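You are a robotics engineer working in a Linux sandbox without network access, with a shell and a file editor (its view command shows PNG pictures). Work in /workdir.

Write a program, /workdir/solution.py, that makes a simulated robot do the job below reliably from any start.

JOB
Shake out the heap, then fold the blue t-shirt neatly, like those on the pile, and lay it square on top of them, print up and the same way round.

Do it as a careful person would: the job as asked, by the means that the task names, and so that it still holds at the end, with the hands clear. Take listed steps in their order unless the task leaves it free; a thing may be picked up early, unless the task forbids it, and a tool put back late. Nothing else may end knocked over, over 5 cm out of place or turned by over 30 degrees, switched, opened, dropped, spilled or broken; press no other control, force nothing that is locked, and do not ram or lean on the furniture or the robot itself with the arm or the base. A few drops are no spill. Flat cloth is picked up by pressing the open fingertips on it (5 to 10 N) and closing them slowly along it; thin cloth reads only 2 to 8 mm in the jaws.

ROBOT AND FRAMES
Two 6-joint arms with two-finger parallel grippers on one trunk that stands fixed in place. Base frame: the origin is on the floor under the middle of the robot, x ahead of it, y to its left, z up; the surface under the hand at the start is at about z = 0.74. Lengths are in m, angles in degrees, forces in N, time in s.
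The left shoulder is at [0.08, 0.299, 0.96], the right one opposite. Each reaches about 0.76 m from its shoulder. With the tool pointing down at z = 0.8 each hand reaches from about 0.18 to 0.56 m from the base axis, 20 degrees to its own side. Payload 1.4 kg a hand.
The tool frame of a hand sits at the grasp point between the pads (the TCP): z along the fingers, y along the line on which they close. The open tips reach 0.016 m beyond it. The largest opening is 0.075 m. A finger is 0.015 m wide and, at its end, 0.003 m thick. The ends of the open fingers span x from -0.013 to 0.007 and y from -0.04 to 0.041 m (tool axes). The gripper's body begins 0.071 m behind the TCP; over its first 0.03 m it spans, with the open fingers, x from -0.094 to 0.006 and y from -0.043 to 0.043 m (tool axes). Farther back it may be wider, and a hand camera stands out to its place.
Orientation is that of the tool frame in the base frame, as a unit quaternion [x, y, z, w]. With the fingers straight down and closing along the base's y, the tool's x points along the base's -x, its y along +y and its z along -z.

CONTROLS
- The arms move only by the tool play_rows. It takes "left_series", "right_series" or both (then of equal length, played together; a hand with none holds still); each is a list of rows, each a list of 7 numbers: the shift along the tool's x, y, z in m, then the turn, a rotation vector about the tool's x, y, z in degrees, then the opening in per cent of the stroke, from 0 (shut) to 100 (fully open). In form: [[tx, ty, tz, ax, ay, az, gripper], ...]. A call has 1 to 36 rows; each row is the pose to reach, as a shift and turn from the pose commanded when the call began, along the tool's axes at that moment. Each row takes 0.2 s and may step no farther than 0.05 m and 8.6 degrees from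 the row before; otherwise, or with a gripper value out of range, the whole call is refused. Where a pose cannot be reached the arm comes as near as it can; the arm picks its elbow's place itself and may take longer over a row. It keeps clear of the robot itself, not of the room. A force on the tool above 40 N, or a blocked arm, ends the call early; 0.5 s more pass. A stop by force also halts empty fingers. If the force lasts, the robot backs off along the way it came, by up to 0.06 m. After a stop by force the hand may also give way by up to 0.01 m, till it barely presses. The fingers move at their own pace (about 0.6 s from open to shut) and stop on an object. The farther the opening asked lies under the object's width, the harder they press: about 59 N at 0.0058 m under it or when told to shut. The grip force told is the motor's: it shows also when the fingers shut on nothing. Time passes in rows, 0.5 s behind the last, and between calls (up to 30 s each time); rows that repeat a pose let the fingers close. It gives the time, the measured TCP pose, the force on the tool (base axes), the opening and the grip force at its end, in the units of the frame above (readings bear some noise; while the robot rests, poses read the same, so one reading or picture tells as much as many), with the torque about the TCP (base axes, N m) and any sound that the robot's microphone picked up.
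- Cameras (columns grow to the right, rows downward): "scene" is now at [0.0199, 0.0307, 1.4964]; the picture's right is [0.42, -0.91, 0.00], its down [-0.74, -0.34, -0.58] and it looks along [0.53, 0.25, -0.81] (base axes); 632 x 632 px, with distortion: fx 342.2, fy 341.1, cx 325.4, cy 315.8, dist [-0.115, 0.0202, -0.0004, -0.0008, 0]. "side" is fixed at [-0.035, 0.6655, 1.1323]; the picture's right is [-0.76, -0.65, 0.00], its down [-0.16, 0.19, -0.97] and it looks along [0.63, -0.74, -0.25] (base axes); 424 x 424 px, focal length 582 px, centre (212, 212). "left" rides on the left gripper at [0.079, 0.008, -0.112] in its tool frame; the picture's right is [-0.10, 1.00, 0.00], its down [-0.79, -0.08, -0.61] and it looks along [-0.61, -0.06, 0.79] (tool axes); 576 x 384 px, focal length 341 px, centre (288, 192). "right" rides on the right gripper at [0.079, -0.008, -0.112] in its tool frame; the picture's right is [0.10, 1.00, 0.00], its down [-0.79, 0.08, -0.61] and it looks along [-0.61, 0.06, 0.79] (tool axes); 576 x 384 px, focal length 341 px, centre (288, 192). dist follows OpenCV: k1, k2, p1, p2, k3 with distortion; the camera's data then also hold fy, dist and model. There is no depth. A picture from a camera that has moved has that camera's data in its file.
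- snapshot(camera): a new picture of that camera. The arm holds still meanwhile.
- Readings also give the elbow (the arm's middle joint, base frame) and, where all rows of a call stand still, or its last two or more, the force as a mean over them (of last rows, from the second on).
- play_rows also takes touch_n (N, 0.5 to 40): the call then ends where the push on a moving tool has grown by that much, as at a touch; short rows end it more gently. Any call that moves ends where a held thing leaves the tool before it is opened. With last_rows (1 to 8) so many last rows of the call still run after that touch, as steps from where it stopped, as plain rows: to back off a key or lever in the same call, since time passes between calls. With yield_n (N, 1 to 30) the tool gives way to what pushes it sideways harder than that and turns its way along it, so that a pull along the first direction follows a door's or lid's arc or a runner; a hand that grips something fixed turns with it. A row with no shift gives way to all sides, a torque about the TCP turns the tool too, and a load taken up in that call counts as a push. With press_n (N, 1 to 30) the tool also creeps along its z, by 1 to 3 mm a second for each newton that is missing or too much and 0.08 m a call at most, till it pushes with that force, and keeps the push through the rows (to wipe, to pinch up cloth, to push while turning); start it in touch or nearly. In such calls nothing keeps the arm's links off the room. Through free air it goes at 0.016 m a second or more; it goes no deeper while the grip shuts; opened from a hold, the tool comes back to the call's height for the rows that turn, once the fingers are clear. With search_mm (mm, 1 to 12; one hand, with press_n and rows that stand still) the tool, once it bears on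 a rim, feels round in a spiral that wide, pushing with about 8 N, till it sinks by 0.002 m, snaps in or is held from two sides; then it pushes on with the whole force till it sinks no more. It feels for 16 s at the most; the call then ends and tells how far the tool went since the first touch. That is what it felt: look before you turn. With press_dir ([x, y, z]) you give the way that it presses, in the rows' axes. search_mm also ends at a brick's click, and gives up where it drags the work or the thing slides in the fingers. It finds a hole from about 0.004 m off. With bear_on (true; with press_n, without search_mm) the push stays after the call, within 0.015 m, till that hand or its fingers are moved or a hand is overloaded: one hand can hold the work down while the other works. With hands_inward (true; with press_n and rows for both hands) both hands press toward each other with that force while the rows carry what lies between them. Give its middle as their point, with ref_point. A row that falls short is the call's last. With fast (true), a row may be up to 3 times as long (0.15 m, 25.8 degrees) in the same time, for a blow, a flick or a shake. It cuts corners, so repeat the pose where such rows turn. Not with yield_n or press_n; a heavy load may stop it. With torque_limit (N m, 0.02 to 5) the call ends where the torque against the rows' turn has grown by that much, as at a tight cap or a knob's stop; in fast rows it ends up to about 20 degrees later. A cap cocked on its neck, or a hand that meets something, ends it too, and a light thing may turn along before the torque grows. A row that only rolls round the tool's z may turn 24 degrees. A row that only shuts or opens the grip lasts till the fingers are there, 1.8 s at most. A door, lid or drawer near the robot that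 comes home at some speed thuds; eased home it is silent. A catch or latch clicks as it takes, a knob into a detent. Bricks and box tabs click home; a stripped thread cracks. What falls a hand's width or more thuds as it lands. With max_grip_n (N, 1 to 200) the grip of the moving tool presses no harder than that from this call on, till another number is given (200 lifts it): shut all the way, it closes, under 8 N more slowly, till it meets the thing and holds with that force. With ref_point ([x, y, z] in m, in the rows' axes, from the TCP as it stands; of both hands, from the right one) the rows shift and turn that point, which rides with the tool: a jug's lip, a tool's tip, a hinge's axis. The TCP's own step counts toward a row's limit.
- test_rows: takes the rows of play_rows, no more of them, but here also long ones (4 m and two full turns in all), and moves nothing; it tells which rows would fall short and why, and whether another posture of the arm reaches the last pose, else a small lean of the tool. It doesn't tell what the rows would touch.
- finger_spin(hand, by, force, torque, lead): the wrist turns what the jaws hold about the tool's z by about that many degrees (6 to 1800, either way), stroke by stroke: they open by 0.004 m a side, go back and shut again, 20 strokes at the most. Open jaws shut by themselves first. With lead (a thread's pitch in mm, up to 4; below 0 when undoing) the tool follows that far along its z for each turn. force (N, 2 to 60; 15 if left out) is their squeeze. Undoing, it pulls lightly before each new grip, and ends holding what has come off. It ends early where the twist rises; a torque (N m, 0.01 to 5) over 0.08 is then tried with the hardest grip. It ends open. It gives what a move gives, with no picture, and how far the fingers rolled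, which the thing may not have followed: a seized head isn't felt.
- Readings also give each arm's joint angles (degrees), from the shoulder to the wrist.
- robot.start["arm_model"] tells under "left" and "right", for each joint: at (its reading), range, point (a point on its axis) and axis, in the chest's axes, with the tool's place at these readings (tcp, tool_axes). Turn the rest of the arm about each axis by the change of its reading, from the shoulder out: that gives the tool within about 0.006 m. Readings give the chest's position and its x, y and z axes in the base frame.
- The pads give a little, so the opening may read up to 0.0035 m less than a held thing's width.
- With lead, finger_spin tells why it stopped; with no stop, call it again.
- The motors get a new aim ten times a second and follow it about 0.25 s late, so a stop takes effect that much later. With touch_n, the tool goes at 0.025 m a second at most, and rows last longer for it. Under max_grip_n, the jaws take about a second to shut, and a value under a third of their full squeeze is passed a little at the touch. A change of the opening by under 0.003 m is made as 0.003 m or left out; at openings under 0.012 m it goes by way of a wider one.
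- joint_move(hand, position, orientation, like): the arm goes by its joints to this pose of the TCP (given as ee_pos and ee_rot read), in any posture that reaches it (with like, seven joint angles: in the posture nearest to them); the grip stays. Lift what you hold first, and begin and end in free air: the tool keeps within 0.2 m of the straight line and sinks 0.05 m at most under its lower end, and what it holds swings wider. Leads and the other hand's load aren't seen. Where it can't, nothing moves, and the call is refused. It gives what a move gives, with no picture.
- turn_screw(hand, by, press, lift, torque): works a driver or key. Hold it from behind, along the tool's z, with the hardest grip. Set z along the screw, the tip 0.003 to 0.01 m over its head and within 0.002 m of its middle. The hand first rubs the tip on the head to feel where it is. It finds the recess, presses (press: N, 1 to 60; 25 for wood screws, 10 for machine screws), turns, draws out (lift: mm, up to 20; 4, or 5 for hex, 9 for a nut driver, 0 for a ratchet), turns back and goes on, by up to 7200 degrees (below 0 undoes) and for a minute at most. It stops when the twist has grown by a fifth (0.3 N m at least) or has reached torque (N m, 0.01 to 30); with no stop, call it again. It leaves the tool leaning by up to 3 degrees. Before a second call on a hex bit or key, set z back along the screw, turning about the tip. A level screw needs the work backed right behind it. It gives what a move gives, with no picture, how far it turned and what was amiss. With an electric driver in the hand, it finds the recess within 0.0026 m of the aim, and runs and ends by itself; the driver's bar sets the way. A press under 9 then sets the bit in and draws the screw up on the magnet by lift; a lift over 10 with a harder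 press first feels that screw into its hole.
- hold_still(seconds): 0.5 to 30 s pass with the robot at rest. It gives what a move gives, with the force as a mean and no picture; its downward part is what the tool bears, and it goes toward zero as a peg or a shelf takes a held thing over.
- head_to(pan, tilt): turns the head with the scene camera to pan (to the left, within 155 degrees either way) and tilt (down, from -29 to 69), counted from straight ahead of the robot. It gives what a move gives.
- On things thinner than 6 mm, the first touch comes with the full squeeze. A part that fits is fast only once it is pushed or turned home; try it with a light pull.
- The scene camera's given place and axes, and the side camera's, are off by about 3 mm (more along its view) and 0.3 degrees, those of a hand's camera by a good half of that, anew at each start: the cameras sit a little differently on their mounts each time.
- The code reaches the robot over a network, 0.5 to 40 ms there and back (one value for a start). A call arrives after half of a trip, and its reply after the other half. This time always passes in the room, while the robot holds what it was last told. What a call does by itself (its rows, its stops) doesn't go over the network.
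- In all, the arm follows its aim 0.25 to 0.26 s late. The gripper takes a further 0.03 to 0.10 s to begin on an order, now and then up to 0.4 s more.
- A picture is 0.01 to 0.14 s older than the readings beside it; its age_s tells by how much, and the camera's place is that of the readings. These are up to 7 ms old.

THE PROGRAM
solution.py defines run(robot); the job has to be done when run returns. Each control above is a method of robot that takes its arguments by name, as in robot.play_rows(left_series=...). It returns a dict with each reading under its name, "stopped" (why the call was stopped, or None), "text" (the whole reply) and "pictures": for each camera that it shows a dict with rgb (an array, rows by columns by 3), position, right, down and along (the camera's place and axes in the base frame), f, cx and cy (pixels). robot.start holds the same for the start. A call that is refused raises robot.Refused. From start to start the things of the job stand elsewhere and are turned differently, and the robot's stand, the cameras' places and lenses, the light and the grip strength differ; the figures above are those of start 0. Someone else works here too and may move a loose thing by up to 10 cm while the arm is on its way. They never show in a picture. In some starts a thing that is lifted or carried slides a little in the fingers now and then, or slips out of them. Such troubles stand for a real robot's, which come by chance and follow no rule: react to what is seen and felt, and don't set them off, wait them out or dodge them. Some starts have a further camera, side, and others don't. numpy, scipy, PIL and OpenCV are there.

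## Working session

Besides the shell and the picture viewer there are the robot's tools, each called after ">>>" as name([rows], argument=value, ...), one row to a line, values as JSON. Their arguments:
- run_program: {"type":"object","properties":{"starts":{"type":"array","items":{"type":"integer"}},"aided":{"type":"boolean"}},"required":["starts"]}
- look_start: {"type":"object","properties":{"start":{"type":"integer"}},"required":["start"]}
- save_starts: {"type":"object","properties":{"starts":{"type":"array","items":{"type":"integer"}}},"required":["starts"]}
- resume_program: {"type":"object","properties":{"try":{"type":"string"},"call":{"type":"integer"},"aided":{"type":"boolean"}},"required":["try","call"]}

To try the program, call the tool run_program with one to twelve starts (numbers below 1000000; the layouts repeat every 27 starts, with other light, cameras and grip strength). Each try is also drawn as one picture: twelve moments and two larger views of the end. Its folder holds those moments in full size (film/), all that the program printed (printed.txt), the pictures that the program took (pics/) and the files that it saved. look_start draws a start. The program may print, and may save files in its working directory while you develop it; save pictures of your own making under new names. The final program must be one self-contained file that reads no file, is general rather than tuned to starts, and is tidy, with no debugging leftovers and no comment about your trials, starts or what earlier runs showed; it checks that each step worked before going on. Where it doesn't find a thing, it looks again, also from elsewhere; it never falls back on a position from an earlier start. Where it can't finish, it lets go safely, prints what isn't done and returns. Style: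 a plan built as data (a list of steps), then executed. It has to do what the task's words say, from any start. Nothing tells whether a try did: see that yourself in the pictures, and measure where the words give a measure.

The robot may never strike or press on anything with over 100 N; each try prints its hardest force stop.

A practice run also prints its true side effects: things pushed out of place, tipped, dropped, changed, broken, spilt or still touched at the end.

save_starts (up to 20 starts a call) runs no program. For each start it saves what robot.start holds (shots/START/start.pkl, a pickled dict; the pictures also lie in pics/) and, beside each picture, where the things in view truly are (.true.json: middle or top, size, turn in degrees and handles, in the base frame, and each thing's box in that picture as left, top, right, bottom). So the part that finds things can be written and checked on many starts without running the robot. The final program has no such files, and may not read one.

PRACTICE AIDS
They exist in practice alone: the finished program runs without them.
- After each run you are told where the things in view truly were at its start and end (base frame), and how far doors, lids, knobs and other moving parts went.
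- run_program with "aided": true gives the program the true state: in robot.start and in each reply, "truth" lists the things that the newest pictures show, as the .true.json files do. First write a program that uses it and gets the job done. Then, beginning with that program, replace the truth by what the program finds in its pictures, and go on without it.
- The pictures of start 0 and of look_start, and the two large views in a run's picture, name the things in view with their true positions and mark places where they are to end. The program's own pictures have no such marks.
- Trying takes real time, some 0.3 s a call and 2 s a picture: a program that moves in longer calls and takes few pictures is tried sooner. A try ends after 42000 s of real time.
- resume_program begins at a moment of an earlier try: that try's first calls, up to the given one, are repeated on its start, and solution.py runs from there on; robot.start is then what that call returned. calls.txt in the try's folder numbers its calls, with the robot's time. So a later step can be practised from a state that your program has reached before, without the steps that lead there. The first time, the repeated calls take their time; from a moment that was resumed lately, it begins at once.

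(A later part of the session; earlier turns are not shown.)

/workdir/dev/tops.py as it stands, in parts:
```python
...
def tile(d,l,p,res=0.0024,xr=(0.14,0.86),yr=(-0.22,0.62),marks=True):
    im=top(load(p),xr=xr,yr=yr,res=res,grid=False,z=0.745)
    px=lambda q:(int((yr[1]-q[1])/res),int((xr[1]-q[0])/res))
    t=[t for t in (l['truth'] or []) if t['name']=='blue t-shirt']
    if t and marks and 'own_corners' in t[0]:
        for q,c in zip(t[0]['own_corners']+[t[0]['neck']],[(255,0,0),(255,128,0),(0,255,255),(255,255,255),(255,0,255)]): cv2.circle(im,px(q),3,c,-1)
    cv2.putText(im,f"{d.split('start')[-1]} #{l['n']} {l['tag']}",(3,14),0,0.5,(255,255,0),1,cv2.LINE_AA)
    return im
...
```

View /workdir/tmp/a.jpg

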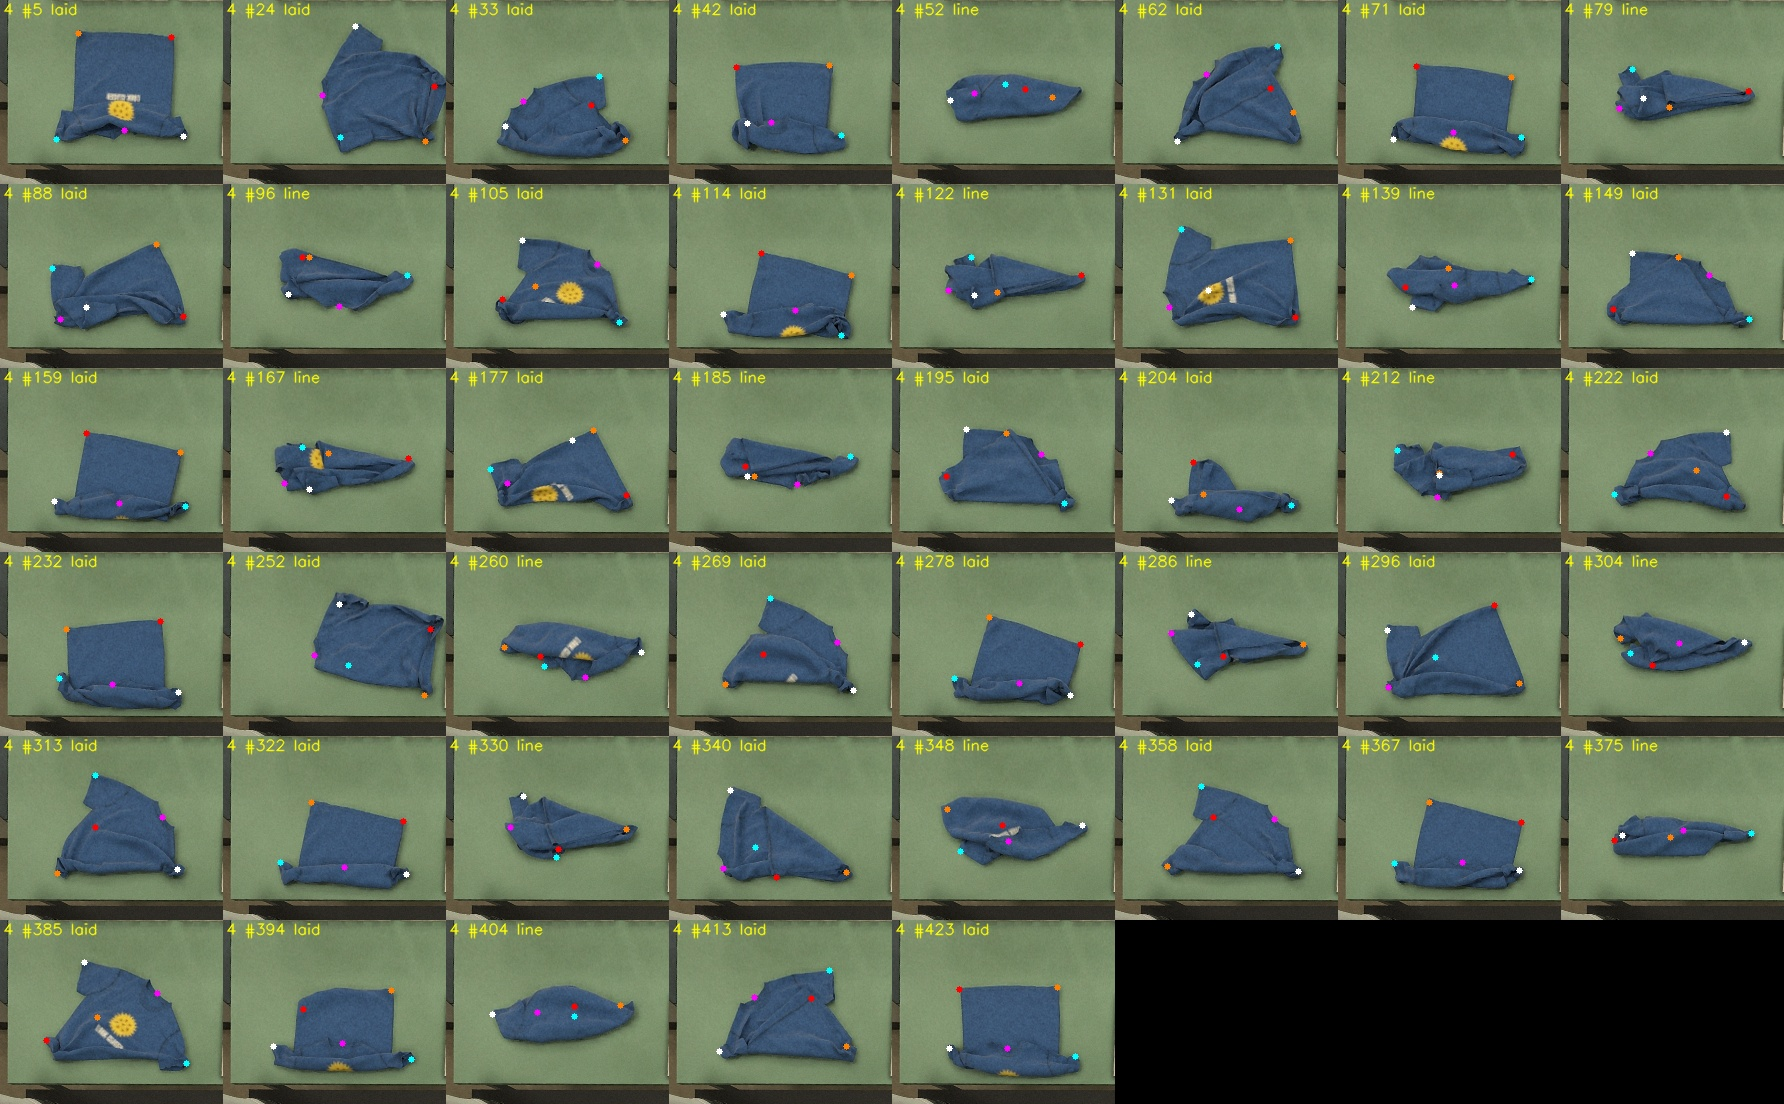

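```bash
cd /workdir; f() { sed 's/array//g; s/real=[0-9]*//; s/own_corners/C/; s/.centre.*top_z/top/' | grep -v "0.17 " | cut -c1-230; }; awk '/#14 LOOK/{f=1} f{print} /#23 LOOK/{exit}' runs/014_start4/log.txt | f; echo ......; awk '/#432 LOOK/{f=1} f{print}' runs/014_start4/log.txt | f | head -125
```

```text
  #14 LOOK flat {top': 0.78, 'C': [[0.276, -0.147, 0.743], [0.576, -0.175, 0.742], [0.666, 0.209, 0.75], [0.217, 0.205, 0.743]], 'lies_open': 0.87, 'neck': [0.461, 0.287, 0.748]}
  flat misfit 0.0065 area 0.161 [0.474 0.304] -95.25 True
  body misfit 0.0036 area 0.161 [ 0.429 -0.162] -95.875 face up True
  grips {'left': ([ 0.298, -0.128]), 'right': ([ 0.58 , -0.158])} {'left': ([  0.295,  -0.122,   0.724, -60.923,  14.   ]), 'right': ([ 0.572, -0.16 ,  0.721, 15.274, 14.   ])} 0.038
  grips {'left': ([ 0.298, -0.128]), 'right': ([ 0.58 , -0.158])} {'left': ([  0.295,  -0.122,   0.724, -60.923,  14.   ]), 'right': ([ 0.572, -0.16 ,  0.721, 15.274, 14.   ])} 0.038
  #15 t=82.2  rows=9 gap=0.037
      l [ 0.295 -0.122  0.85 ] y-61 t23 err=[3 1 9] F=[-2  3 -1] w=37.8
      r [ 0.572 -0.16   0.85 ] y15 t23 err=[-7 -6  6] F=[-6 -1  0] w=37.8
  #16 t=89.0  rows=7 gap=0.038
      l [ 0.295 -0.122  0.724] y-61 t14 err=[ 2 -3 27] F=[-3  5  8] w=3.6
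      r [ 0.572 -0.16   0.721] y15 t14 err=[10  4 20] F=[-12  -2   4] w=3.3
  #17 t=93.1  rows=16 gap=0.035
      l [ 0.587 -0.037  1.28 ] y-46 t92 err=[-20  -6   0] F=[-12   5  -6] w=3.6
      r [ 0.301 -0.017  1.28 ] y64 t80 err=[ 29 -11 -12] F=[6 2 5] w=3.3
  #18 t=94.8  rows=5
      l [ 0.587 -0.037  1.28 ] y-46 t92 err=[-23 -13  39] F=[-10   3  -4] w=3.6
      r [ 0.301 -0.017  1.28 ] y64 t80 err=[ 25 -12   4] F=[ 3 -2 -5] w=3.3
  #19 LOOK by hem {top': 1.329, 'C': [[0.536, -0.053, 1.287], [0.323, -0.027, 1.302], [0.346, -0.029, 0.971], [0.614, -0.027, 0.965]], 'lies_open': 0.12, 'neck': [0.471, -0.032, 0.884]}
  #20 t=97.8  rows=12 gap=0.038
      l [ 0.579 -0.149  0.752] y-46 t47 err=[ -1 -16  25] F=[-10   7   4] w=3.6
      r [ 0.294 -0.129  0.752] y-59 t8 err=[21 -1  9] F=[1 0 3] w=3.3
  #21 t=99.4  rows=4
      l [ 0.579 -0.149  0.812] y-46 t50 err=[-10  -1 -24] F=[ 12 -10  -3] w=37.5
      r [ 0.294 -0.129  0.812] y-59 t8 err=[ 9  4 -7] F=[ 0  0 -1] w=37.2
  #22 t=101.8  rows=9
  #23 LOOK flat {top': 0.78, 'C': [[0.489, -0.163, 0.753], [0.292, -0.129, 0.746], [0.306, 0.178, 0.757], [0.703, 0.122, 0.741]], 'lies_open': 0.75, 'neck': [0.456, 0.243, 0.742]}
......
  #432 LOOK flat {top': 0.761, 'C': [[0.612, -0.157, 0.745], [0.27, -0.15, 0.742], [0.215, 0.207, 0.741], [0.724, 0.195, 0.745]], 'lies_open': 0.95, 'neck': [0.464, 0.3, 0.742]}
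  flat misfit 0.0053 area 0.175 [0.472 0.307] -94.0 False
STEP fold the near side in t 983.6
  grips {'left': ([0.246, 0.182]), 'right': ([ 0.288, -0.134])} {'left': ([  0.243,   0.184,   0.728, -18.13 , -10.   ]), 'right': ([ 0.285, -0.136,  0.728, 26.327,  8.   ])} 0.162
  #433 t=986.5  rows=7
      l [0.243 0.184 0.85 ] y-18 t-10 err=[0 4 1] F=[-4  2  1] w=26.1
      r [ 0.285 -0.136  0.85 ] y26 t8 err=[-8  3 -4] F=[-4 -5 -1] w=26.4
  #434 t=993.3  rows=7
      l [0.243 0.184 0.728] y-18 t-10 err=[ 1 -1 11] F=[ 0  0 10] w=2.7
      r [ 0.285 -0.136  0.728] y26 t8 err=[ 3 -1 13] F=[-2 -2 18] w=0.0
  MISS ['right']
  grips {'right': ([ 0.296, -0.125])} {'right': ([ 0.292, -0.127,  0.728, 26.327,  8.   ])} 0.035
  #435 t=1000.3  rows=8
      r [ 0.292 -0.127  0.723] y26 t8 err=[ 6 -1 17] F=[-2 -1 18] w=3.9
  #436 t=1003.9  rows=15
      l [0.47  0.167 0.748] y-18 t8 err=[-9 -3  6] F=[-8  1  2] w=2.7
      r [ 0.373 -0.133  0.748] y26 t8 err=[-2  2  4] F=[-5 -2  2] w=3.9
  #437 LOOK fold held {top': 0.774, 'C': [[0.612, -0.157, 0.745], [0.353, -0.141, 0.756], [0.423, 0.188, 0.75], [0.724, 0.195, 0.745]], 'lies_open': 0.67, 'neck': [0.464, 0.3, 0.742]}
  #438 t=1005.5  rows=4
      l [0.47  0.167 0.808] y-18 t8 err=[  1  -1 -14] F=[ 0  0 -2] w=37.8
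      r [ 0.373 -0.133  0.808] y26 t8 err=[  3   4 -11] F=[ 0  0 -2] w=37.8
STEP fold the far side in t 1005.5
  #439 t=1007.4  rows=6
  #440 LOOK one side {top': 0.775, 'C': [[0.612, -0.157, 0.745], [0.347, -0.145, 0.751], [0.42, 0.183, 0.764], [0.724, 0.195, 0.745]], 'lies_open': 0.67, 'neck': [0.465, 0.3, 0.742]}
  near edge at collar -0.047 hem -0.095
  grips {'left': ([0.688, 0.152]), 'right': ([ 0.59, -0.15])} {'left': ([  0.675,   0.155,   0.714, -13.261,  35.   ]), 'right': ([ 0.581, -0.153,  0.72 , 15.803, 14.   ])} 0.197
  #441 t=1009.8  rows=7
      l [0.675 0.155 0.85 ] y-13 t38 err=[9 0 9] F=[-13   2  -2] w=27.6
      r [ 0.581 -0.153  0.85 ] y16 t20 err=[8 8 5] F=[-12  -3  -2] w=27.9
  #442 t=1012.8  rows=7
      l [0.675 0.155 0.714] y-13 t35 err=[21 -4 45] F=[ 1 -1  6] w=1.8
      r [ 0.581 -0.153  0.72 ] y16 t14 err=[13  8 25] F=[3 2 6] w=1.8
  #443 t=1015.4  rows=10
      l [0.532 0.179 0.748] y-13 t8 err=[-5  0  2] F=[10 -2  3] w=1.8
      r [ 0.528 -0.133  0.748] y16 t8 err=[-3 -2 -3] F=[11  3  1] w=1.8
  #444 LOOK fold held {top': 0.787, 'C': [[0.547, -0.145, 0.75], [0.358, -0.137, 0.752], [0.436, 0.185, 0.763], [0.555, 0.155, 0.759]], 'lies_open': 0.47, 'neck': [0.487, 0.301, 0.742]}
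  #445 t=1016.9  rows=4
      l [0.532 0.179 0.808] y-13 t8 err=[  4  -1 -17] F=[ 0 -1 -2] w=37.8
      r [ 0.528 -0.133  0.808] y16 t8 err=[  5   0 -19] F=[ 0  0 -2] w=37.8
STEP fold the hem up t 1016.9
  #446 t=1019.1  rows=7
  #447 LOOK strip {top': 0.782, 'C': [[0.556, -0.146, 0.747], [0.359, -0.138, 0.752], [0.436, 0.183, 0.762], [0.557, 0.158, 0.759]], 'lies_open': 0.47, 'neck': [0.487, 0.298, 0.743]}
  strip [0.491 0.066] -93.0 [0.468 0.217]
  grips {'left': ([ 0.569, -0.152]), 'right': ([ 0.392, -0.143])} {'left': ([  0.555,  -0.14 ,   0.712, -41.646,  41.   ]), 'right': ([ 0.388, -0.145,  0.728, 10.161, 29.   ])} 0.036
  #448 t=1022.0  rows=8 gap=0.036
      l [ 0.555 -0.14   0.85 ] y-42 t44 err=[ 5  1 15] F=[-12  10  -1] w=25.8
      r [ 0.388 -0.145  0.85 ] y10 t29 err=[-7 -1  2] F=[-4 -4  1] w=25.8
  #449 t=1028.9  rows=7 gap=0.036
      l [ 0.555 -0.14   0.712] y-42 t41 err=[ 20 -16  52] F=[-10   7   8] w=2.7
      r [ 0.388 -0.145  0.728] y10 t29 err=[10  7 11] F=[0 0 6] w=2.4
  #450 t=1033.6  rows=20 gap=0.035
      l [0.597 0.263 0.754] y-42 t20 err=[ 4 -6 10] F=[-13  -1   1] w=2.7
      r [0.419 0.263 0.754] y34 t47 err=[ 2  2 12] F=[-2 -5  3] w=2.4
      TEXT ['the right forearm leant on something, up to 4 N']
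  #451 LOOK fold held {top': 0.808, 'C': [[0.606, 0.237, 0.757], [0.402, 0.258, 0.756], [0.439, 0.191, 0.75], [0.566, 0.17, 0.757]], 'lies_open': 0.25, 'neck': [0.485, 0.301, 0.742]}
  #452 t=1035.2  rows=4 gap=0.035
      l [0.597 0.263 0.814] y-42 t26 err=[ -3   0 -12] F=[10 -1  1] w=37.8
      r [0.419 0.263 0.814] y34 t47 err=[  0   0 -23] F=[ 0 -2 -1] w=37.5
STEP lay it on the pile t 1035.2
  #453 t=1037.6  rows=9 gap=0.036
  #454 LOOK packet {top': 0.808, 'C': [[0.607, 0.25, 0.765], [0.391, 0.265, 0.755], [0.44, 0.19, 0.75], [0.564, 0.168, 0.758]], 'lies_open': 0.25, 'neck': [0.483, 0.301, 0.742]}
  packet [0.509 0.189] -90.0 [0.232 0.216]
  grips {'left': ([0.597, 0.093]), 'right': ([0.421, 0.093])} {'left': ([  0.587,   0.097,   0.719, -86.08 ,  32.   ]), 'right': ([  0.415,   0.087,   0.721, -47.57 ,   5.   ])} 0.037
  #455 t=1040.8  rows=9
      l [0.587 0.097 0.85 ] y-80 t38 err=[ 1 -1  9] F=[-12   2  -1] w=25.8
      r [0.415 0.087 0.85 ] y-60 t-7 err=[7 2 8] F=[-6 -6 -1] w=25.5
  #456 t=1043.6  rows=9 gap=0.036
      l [0.587 0.097 0.719] y-86 t32 err=[ 5 -4 39] F=[-10   2   9] w=2.1
      r [0.415 0.087 0.721] y-48 t5 err=[ 6  6 29] F=[1 0 8] w=0.0
  MISS ['right']
  grips {'right': ([0.429, 0.102])} {'right': ([  0.423,   0.095,   0.72 , -53.559,  -1.   ])} 0.037
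  #457 t=1051.0  rows=10 gap=0.021
      r [0.423 0.095 0.715] y-54 t-1 err=[14 14 36] F=[2 1 8] w=7.5
  #458 t=1052.4  rows=36 gap=0.023
      l [0.589 0.115 0.77 ] y-83 t37 err=[-1  0 -6] F=[13 -3  0] w=2.1
      r [0.423 0.113 0.767] y-59 t-12 err=[8 3 8] F=[-4 -4  2] w=7.2
      TEXT ["right hand out of reach, approached as far as the arm can: row 3 (row 3: the arm can't take that pose from this posture; short by 0.003 m and 4.0 degrees)"]
TROUBLE row 2 steps farther than a row can; nothing moved
  #459 t=1054.5  rows=6 gap=0.053
      l [0.588 0.115 0.824] y-83 t38 err=[ 6  2 -9] F=[ 1 -1 -1] w=37.2
      r [0.43  0.117 0.835] y-69 t-16 err=[ -4   0 -29] F=[ 1  2 -2] w=37.2
  #460 t=1055.7  rows=16 gap=0.018
      l [0.588 0.115 0.827] y-83 t43 err=[-2  7 -5] F=[14 -2  0] w=37.2
      r [0.43  0.117 0.837] y-56 t-2 err=[-3  1 -3] F=[-6 -4  2] w=37.2
      TEXT ["right hand out of reach, approached as far as the arm can: row 1 (row 1: the arm can't take that pose from this posture; short by 0.004 m and 15.0 degrees)"]
  #461 t=1056.6  rows=36 gap=0.022
      l [0.586 0.121 0.823] y-83 t54 err=[-2 -2 -3] F=[13 -2 -1] w=37.2
      r [0.428 0.118 0.835] y-19 t28 err=[ 0 -1  1] F=[-4 -3  2] w=37.2
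      TEXT ["right hand out of reach, approached as far as the arm can: row 1 (row 1: the arm can't take that pose from this posture; short by 0.002 m and 7.0 degrees)"]
  #462 t=1057.7  rows=36 gap=0.023
      l [0.584 0.12  0.821] y-83 t55 err=[ 1 -2  0] F=[14 -2 -1] w=37.2
      r [0.427 0.117 0.836] y-12 t33 err=[-3 -2 -3] F=[0 2 1] w=37.2
      TEXT ["right hand out of reach, approached as far as the arm can: row 1 (row 1: the arm can't take that pose from this posture; short by 0.001 m and 7.0 degrees)"]
  #463 t=1058.6  rows=36 gap=0.023
      l [0.585 0.118 0.82 ] y-83 t47 err=[1 0 1] F=[13 -1  0] w=37.2
      r [0.425 0.115 0.833] y-60 t-8 err=[-1 -2 -5] F=[-4 -4  1] w=37.2
      TEXT ["right hand out of reach, approached as far as the arm can: row 1 (row 1: the arm can't take that pose from this posture; short by 0.002 m and 7.0 degrees)"]
  #464 t=1059.7  rows=36 gap=0.023
      l [0.584 0.12  0.821] y-83 t57 err=[ 0 -3 -1] F=[11 -1 -1] w=37.2
      r [0.427 0.117 0.836] y-12 t31 err=[2 0 2] F=[-2 -2  1] w=37.2
      TEXT ["right hand out of reach, approached as far as the arm can: row 2 (row 2: the arm can't take that pose from this posture; short by 0.004 m and 21.0 degrees)"]
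  #465 t=1060.6  rows=16 gap=0.024
      l [0.585 0.117 0.823] y-83 t52 err=[ 0  3 -2] F=[13 -1 -1] w=37.2
      r [0.429 0.117 0.841] y-51 t-1 err=[-1  0 -2] F=[-3 -2  0] w=37.2
      TEXT ["right hand out of reach, approached as far as the arm can: row 1 (row 1: the arm can't take that pose from this posture; short by 0.005 m and 17.0 degrees)"]
  #466 t=1061.5  rows=32 gap=0.024
      l [0.585 0.12  0.822] y-83 t59 err=[ 1 -2  0] F=[13  0 -1] w=37.2
      r [0.428 0.116 0.839] y-16 t35 err=[0 0 0] F=[ 0 -2  1] w=37.2
      TEXT ["right hand out of reach, approached as far as the arm can: row 1 (row 1: the arm can't take that pose from this posture; short by 0.002 m and 7.0 degrees)"]
  #467 t=1062.4  rows=36 gap=0.024
      l [0.586 0.118 0.823] y-83 t53 err=[ 0 -1  0] F=[12  0 -2] w=37.2
      r [0.428 0.116 0.839] y-57 t-7 err=[ 0 -1  0] F=[ 0 -1  1] w=37.2
      TEXT ["right hand out of reach, approached as far as the arm can: row 1 (row 1: the arm can't take that pose from this posture; short by 0.003 m and 7.0 degrees)"]
  #468 t=1063.5  rows=16 gap=0.026
      l [0.586 0.117 0.826] y-83 t55 err=[0 0 0] F=[ 8 -1 -3] w=37.2
      r [0.428 0.115 0.842] y-50 t-1 err=[-2 -2 -6] F=[0 1 1] w=37.2
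      TEXT ['right hand out of reach, approached as far as the arm can: row 1 (row 1: joint 4 at its end (1 is at the shoulder); short by 0.004 m and 16.0 degrees)']
  #469 t=1064.8  rows=31 gap=0.025
      l [0.586 0.117 0.83 ] y-83 t59 err=[ 0  0 -3] F=[12  1 -1] w=37.2
      r [0.428 0.115 0.844] y-13 t34 err=[3 5 6] F=[-4 -4  2] w=37.2
      TEXT ["right hand out of reach, approached as far as the arm can: row 3 (row 3: the arm can't take that pose from this posture; short by 0.002 m and 3.0 degrees)"]
  #470 t=1065.7  rows=30 gap=0.022
      l [0.585 0.117 0.829] y-83 t62 err=[-1  0 -1] F=[13  1 -1] w=37.2
      r [0.431 0.119 0.849] y-12 t35 err=[ -4  -4 -10] F=[-3 -3  1] w=37.2
      TEXT ['right hand out of reach, approached as far as the arm can: row 1 (row 1: joint 4 at its end (1 is at the shoulder); short by 0.002 m and 8.0 degrees)']
```

```bash
cd /workdir && ls dev runs | head -80 && wc -l dev/*.py && cat dev/p0_head.py dev/p1_arm.py
```

```text
dev:
build.sh
chain.py
d_log.py
d_resume.py
d_tail.py
e1.py
e2.py
e3.py
e4.py
e5.py
geo.py
grid.py
ik.py
kin.py
lab.py
lib0.py
mock.py
mock2.py
mont.py
p0_head.py
p1_arm.py
p1_old.py
p2_old.py
p2_see.py
p3_job.py
p3_shoulder_old.py
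p3_side_old.py
seq.py
short.sh
tops.py
vis0.py
x_swing.py

runs:
003_start10
004_start0
004_start10
004_start19
005_start0
005_start1
005_start10
005_start12
005_start14
005_start17
005_start19
005_start24
005_start3
005_start4
005_start7
005_start9
006_start0
006_start10
006_start14
006_start3
007_start3
008_start14
009_start1001
009_start1002
009_start1004
009_start1005
009_start1010
009_start1015
009_start1017
009_start13
009_start15
009_start23
009_start25
009_start8
010_start0
010_start1
010_start10
010_start13
010_start2
010_start3
010_start4
010_start5
010_start6
010_start7
010_start8
    29 dev/chain.py
    36 dev/d_log.py
     6 dev/d_resume.py
     8 dev/d_tail.py
    16 dev/e1.py
    25 dev/e2.py
    90 dev/e3.py
    40 dev/e4.py
    13 dev/e5.py
    28 dev/geo.py
     8 dev/grid.py
    19 dev/ik.py
    22 dev/kin.py
    19 dev/lab.py
    41 dev/lib0.py
    31 dev/mock.py
    63 dev/mock2.py
    14 dev/mont.py
    13 dev/p0_head.py
   235 dev/p1_arm.py
   190 dev/p1_old.py
   264 dev/p2_old.py
   251 dev/p2_see.py
   425 dev/p3_job.py
   382 dev/p3_shoulder_old.py
   406 dev/p3_side_old.py
     9 dev/seq.py
    23 dev/tops.py
    43 dev/vis0.py
    14 dev/x_swing.py
  2763 total
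import math

import cv2
import numpy as np
from scipy import ndimage
from scipy.spatial.distance import cdist
from scipy.spatial.transform import Rotation

TABLE, PILE_TOP = 0.74, 0.793
FOLDED, BOARD = np.array([0.244, 0.215]), np.array([0.30, 0.25])
HANDS = ("left", "right")


class Trouble(Exception):
    """A step did not work out."""


def heading(vector):
    return math.degrees(math.atan2(vector[1], vector[0]))


def unit(angle):
    return np.array([math.cos(math.radians(angle)), math.sin(math.radians(angle))])


def wrap(angle):
    return (angle + 180) % 360 - 180


def distance(a, b):
    return float(np.linalg.norm(np.asarray(a) - b))


def to_base(origin, angle, points):
    """Points given along and to the left of a heading, in the base frame."""
    return origin + np.asarray(points) @ np.array([unit(angle), unit(angle + 90)])


def to_local(origin, angle, points):
    return (np.asarray(points) - origin) @ np.array([unit(angle), unit(angle + 90)]).T


# ---------------------------------------------------------------- arm geometry
# A pose is (x, y, z, yaw, tilt): the fingertips are at x, y, z, the jaws close along a level line,
# and the fingers lean by tilt from straight down toward the heading yaw.

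SHOULDER = {"left": np.array([0.06, 0.3, 0.96]), "right": np.array([0.06, -0.3, 0.96])}
UPPER_ARM, FOREARM, FOREARM_BEND = 0.264, math.hypot(0.245, 0.06), math.atan2(0.06, 0.245)
JOINT_LOW, JOINT_HIGH = np.array([-140, -60, 6, -82, 10, -110]), np.array([140, 110, 164, 82, 170, 110])
PLATE_LOW, PLATE_HIGH = np.array([-0.3, -0.42, 0.765]), np.array([0.157, 0.42, 0.842])
HAND_POINTS = np.array([[0, 0, -0.016], [-0.02, 0, -0.061], [-0.042, 0, -0.106], [-0.044, 0, -0.146], [0.079, 0, -0.128]])
RADII_AT_PLATE = np.array([0.04] * 4 + [0.069] * 2 + [0.033, 0.059, 0.059, 0.068, 0.03])
RADII_AT_ARM = np.array([0.075, 0.051, 0.051, 0.051, 0.03, 0.064, 0.025, 0.028, 0.039, 0.044, 0.008])
PINCH_REACH, FINGERTIP = 0.675, 0.016


def tool_axes(yaw, tilt):
    cy, sy, ct, st = (f(np.radians(a)) for a in (yaw, tilt) for f in (np.cos, np.sin))
    return np.stack([np.stack(row, axis=-1) for row in
                     ([-cy * ct, -sy, cy * st], [-sy * ct, cy, sy * st], [-st, 0 * st, -ct])], axis=-2)


def tool_frame(pose):
    """Place and axes of the tool frame at a pose."""
    axes = tool_axes(pose[3], pose[4])
    return pose[:3] - FINGERTIP * axes[:, 2], axes


def solve_arm(hand, poses):
    """Joint angles, spare reach, and points along the forearm and hand."""
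    axes = tool_axes(poses[:, 3], poses[:, 4])
    x, y, z = np.moveaxis(axes, -1, 0)
    wrist = poses[:, :3] - 0.1823 * z - 0.044 * x - SHOULDER[hand]
    swing = np.arctan2(wrist[:, 1], wrist[:, 0])
    out, up = np.stack([np.cos(swing), np.sin(swing), 0 * swing], axis=-1), np.array([0.0, 0.0, 1.0])
    aside = np.arcsin(np.clip(z[:, 1] * out[:, 0] - z[:, 0] * out[:, 1], -1, 1))
    pitch = np.arctan2(-z[:, 2], (z * out).sum(axis=1))
    r, h = (wrist * out).sum(axis=1) - 0.02 - 0.074 * np.cos(pitch), wrist[:, 2] + 0.074 * np.sin(pitch)
    d = np.clip(np.hypot(r, h), 0.02, UPPER_ARM + FOREARM - 1e-6)
    upper = np.arctan2(h, r) + np.arccos((UPPER_ARM**2 + d * d - FOREARM**2) / (2 * UPPER_ARM * d))
    fore = upper - np.arccos((d * d - UPPER_ARM**2 - FOREARM**2) / (2 * UPPER_ARM * FOREARM)) - FOREARM_BEND
    level = -out * np.sin(pitch)[:, None] - up * np.cos(pitch)[:, None]
    roll = np.arctan2(-(y * level).sum(axis=1), (x * level).sum(axis=1))
    joints = np.degrees(np.stack([swing, np.pi / 2 - upper, upper - fore, pitch + fore, np.pi / 2 + aside, roll], axis=-1))
    elbow = out * (0.02 + UPPER_ARM * np.cos(upper))[:, None] + up * UPPER_ARM * np.sin(upper)[:, None]
    forearm_end = out * (r + 0.02)[:, None] + up * h[:, None]
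    arm = np.stack([elbow + t * (forearm_end - elbow) for t in (0, 0.25, 0.5, 0.75, 1)] + [wrist], axis=1)
    points = np.concatenate([SHOULDER[hand] + arm, poses[:, None, :3] + np.einsum("kj,nij->nki", HAND_POINTS, axes)], axis=1)
    return joints, UPPER_ARM + FOREARM - np.hypot(r, h), points


def arm_gaps(left_poses, right_poses):
    """The gap between the arms for each left pose (rows) with each right pose (columns)."""
    left, right = solve_arm("left", left_poses)[2], solve_arm("right", right_poses)[2]
    gaps = cdist(left.reshape(-1, 3), right.reshape(-1, 3)).reshape(*left.shape[:2], *right.shape[:2])
    return (gaps - RADII_AT_ARM[:, None, None] - RADII_AT_ARM).min(axis=(1, 3))


CHANGES = np.array(sorted(((0, 0, 0, yaw, tilt) for yaw in range(-120, 121, 6) for tilt in range(-120, 121, 3)),
                          key=lambda change: math.hypot(change[3], change[4])), float)


def facing(hand, point, z, tilt=8.0, yaw=None):
    """A pose over a point with the hand facing away from its shoulder, or turned from there toward yaw."""
    away = heading(np.asarray(point[:2]) - SHOULDER[hand][:2])
    return np.array([point[0], point[1], z, away + (0 if yaw is None else np.clip(yaw - away, -95, 95)), tilt])


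# ---------------------------------------------------------------- moving

class Arms:
    """Plays paths of poses and keeps track of what each hand was last told."""

    def __init__(self, robot):
        self.robot, self.reading = robot, robot.start
        self.pose, self.frame, self.unsure, self.pile = {}, {}, set(), None
        self.opening = {hand: 100.0 if self.width(hand) > 0.01 else 0.0 for hand in HANDS}
        for hand in HANDS:
            self.adopt_reading(hand)

    def position(self, hand):
        return self.reading[hand + "_ee_pos"] + Rotation.from_quat(self.reading[hand + "_ee_rot"]).apply([0, 0, FINGERTIP])

    def width(self, hand):
        return self.reading[hand + "_gripper_width"]

    def holds(self, hand):
        return self.opening[hand] < 10 and self.width(hand) > 0.0007

    def adopt_reading(self, hand):
        axes = Rotation.from_quat(self.reading[hand + "_ee_rot"]).as_matrix()
        yaw = heading([axes[1, 1], -axes[0, 1]])
        self.pose[hand] = np.array([*self.position(hand), yaw, heading([-axes[2, 2], axes[:2, 2] @ unit(yaw)])])
        self.frame[hand] = (np.array(self.reading[hand + "_ee_pos"]), axes)
        self.unsure.add(hand)

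    def anchor(self, hand):
        """Tells a hand its pose outright, so that later shifts start from a known place."""
        place, axes = self.frame[hand]
        self.reading = self.robot.joint_move(hand=hand, position=place.tolist(), orientation=Rotation.from_matrix(axes).as_quat().tolist())
        self.unsure.discard(hand)

    def allowed(self, hand, poses):
        """Which poses are in reach and keep the hand off table, pile, base plate and its own shoulder."""
        joints, spare, points = solve_arm(hand, poses)
        to_plate = np.linalg.norm(points - np.clip(points, PLATE_LOW, PLATE_HIGH), axis=-1) - RADII_AT_PLATE
        camera = points[:, -1, 2] + np.maximum(TABLE - poses[:, 2], 0)
        over_pile = self.pile is not None and np.all(np.abs(to_local(*self.pile, points[:, -1, :2])) < FOLDED / 2 + 0.04, axis=1)
        return ((spare > 0.006) & np.all((joints > JOINT_LOW) & (joints < JOINT_HIGH), axis=1)
                & (to_plate.min(axis=1) > 0.008) & (camera > np.where(over_pile, PILE_TOP, TABLE) + 0.038)
                & (np.linalg.norm(points[:, 4:] - SHOULDER[hand], axis=-1).min(axis=1) > 0.12))

    def near_poses(self, hand, pose):
        """Allowed poses at this place, the least turned first; if there are none, at the nearest place with some."""
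        pose = np.array(pose, float)
        for _ in range(60):
            options = pose + CHANGES
            options = options[(options[:, 4] > -16) & (options[:, 4] < 125)]
            options = options[self.allowed(hand, options)]
            if len(options):
                return options
            away = pose[:2] - SHOULDER[hand][:2]
            pose[:2] += 0.004 * (-away / np.linalg.norm(away) if np.linalg.norm(away) > 0.5 else unit(0))
        raise Trouble(f"the {hand} hand cannot reach its place")

    def resolved(self, wishes):
        """Allowed poses near the wished ones that keep the arms apart, and the gap between the arms."""
        poses = {hand: np.array(wishes.get(hand, self.pose[hand]), float)[None] for hand in HANDS}
        if all(self.allowed(hand, poses[hand])[0] for hand in wishes) and arm_gaps(*poses.values()) > 0.035:
            return {hand: poses[hand][0] for hand in wishes}, 0.035
        options = {hand: self.near_poses(hand, poses[hand][0]) if hand in wishes else poses[hand] for hand in HANDS}
        for stride in (1, 5):
            left, right = (options[hand][:60 * stride:stride] for hand in HANDS)
            gaps = arm_gaps(left, right)
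            if gaps.max() > 0.035:
                break
        turned = [np.linalg.norm((some - poses[hand])[:, 3:], axis=1) for hand, some in zip(HANDS, (left, right))]
        cost = np.hypot(turned[0][:, None], turned[1]) + 3000 * np.maximum(0.035 - gaps, 0)
        i, j = np.unravel_index(np.argmin(cost), cost.shape)
        return {hand: pose for hand, pose in zip(HANDS, (left[i], right[j])) if hand in wishes}, gaps[i, j]

    def rows_through(self, paths, step, turn):
        """Pose and opening of each hand, row by row, along waypoints (pose, opening); None keeps what was."""
        def needed(a, b):
            return max(1, *(math.ceil(max(distance(a[hand][:3], b[hand][:3]) / step,
                                          distance(a[hand][3:5], b[hand][3:5]) / turn) - 0.03) for hand in a))

        def settled(row):
            poses = self.resolved({hand: state[:5] for hand, state in row.items()})[0]
            return {hand: np.append(poses[hand], row[hand][5]) for hand in row}

        def between(a, b, count):
            return [{hand: a[hand] + (b[hand] - a[hand]) * k / count for hand in a} for k in range(1, count + 1)]

        rows = [{hand: np.append(self.pose[hand], self.opening[hand]) for hand in paths}]
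        for waypoint in zip(*paths.values()):
            goal = {hand: np.append(rows[-1][hand][:5] if pose is None else pose, rows[-1][hand][5] if opening is None else opening)
                    for hand, (pose, opening) in zip(paths, waypoint)}
            if all(pose is None for pose, _ in waypoint):
                rows.append(goal)
                continue
            goal = settled(goal)
            for row in [settled(row) for row in between(rows[-1], goal, needed(rows[-1], goal))[:-1]] + [goal]:
                rows += between(rows[-1], row, needed(rows[-1], row))
        return rows[1:]

    def play(self, paths, speed=0.225):
        """Moves the named hands together through their waypoints."""
        fast = speed > 0.24
        rows = self.rows_through(paths, speed * 0.2, min(24.0, 34 * speed) if fast else 8.0)
        shortfalls = 0
        while rows:
            played = self.play_rows(rows[:36], fast)
            rows = rows[played:]
            if self.reading["stopped"]:
                raise Trouble(self.reading["stopped"])
            if "out of reach" in self.reading["text"]:
                shortfalls += 1
                if shortfalls > 4:
                    raise Trouble("an arm keeps falling short of its path")
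                if rows:
                    rows[:1] = self.rows_through({hand: [(state[:5], state[5])] for hand, state in rows[0].items()},
                                                 speed * 0.2, 8.0)

    def play_rows(self, rows, fast):
        """Plays rows in one call and returns how many of them were played."""
        series = {}
        for hand in rows[0]:
            origin, axes = self.frame[hand]
            series[hand + "_series"] = [
                [*((tool_frame(row[hand])[0] - origin) @ axes).tolist(),
                 *Rotation.from_matrix(axes.T @ tool_axes(*row[hand][3:5])).as_rotvec(degrees=True).tolist(),
                 float(np.clip(row[hand][5], 0, 100))] for row in rows]
        self.reading = self.robot.play_rows(**series, fast=fast)
        cut_short = self.reading["stopped"] or "out of reach" in self.reading["text"]
        last = len(rows) - 1
        if cut_short:
            last = int(np.argmin([sum(distance(row[hand][:3], self.position(hand)) for hand in row) for row in rows]))
        for hand, state in rows[last].items():
            self.pose[hand], self.opening[hand], self.frame[hand] = state[:5].copy(), state[5], tool_frame(state)
        log_move(self, rows[0], rows)  # DEV
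        if cut_short:
            for hand in rows[0]:
                self.adopt_reading(hand)
        return last + 1

    def shifted(self, hand, shift=(0.0, 0.0), up=0.0):
        return self.pose[hand] + [shift[0], shift[1], up, 0, 0]
```

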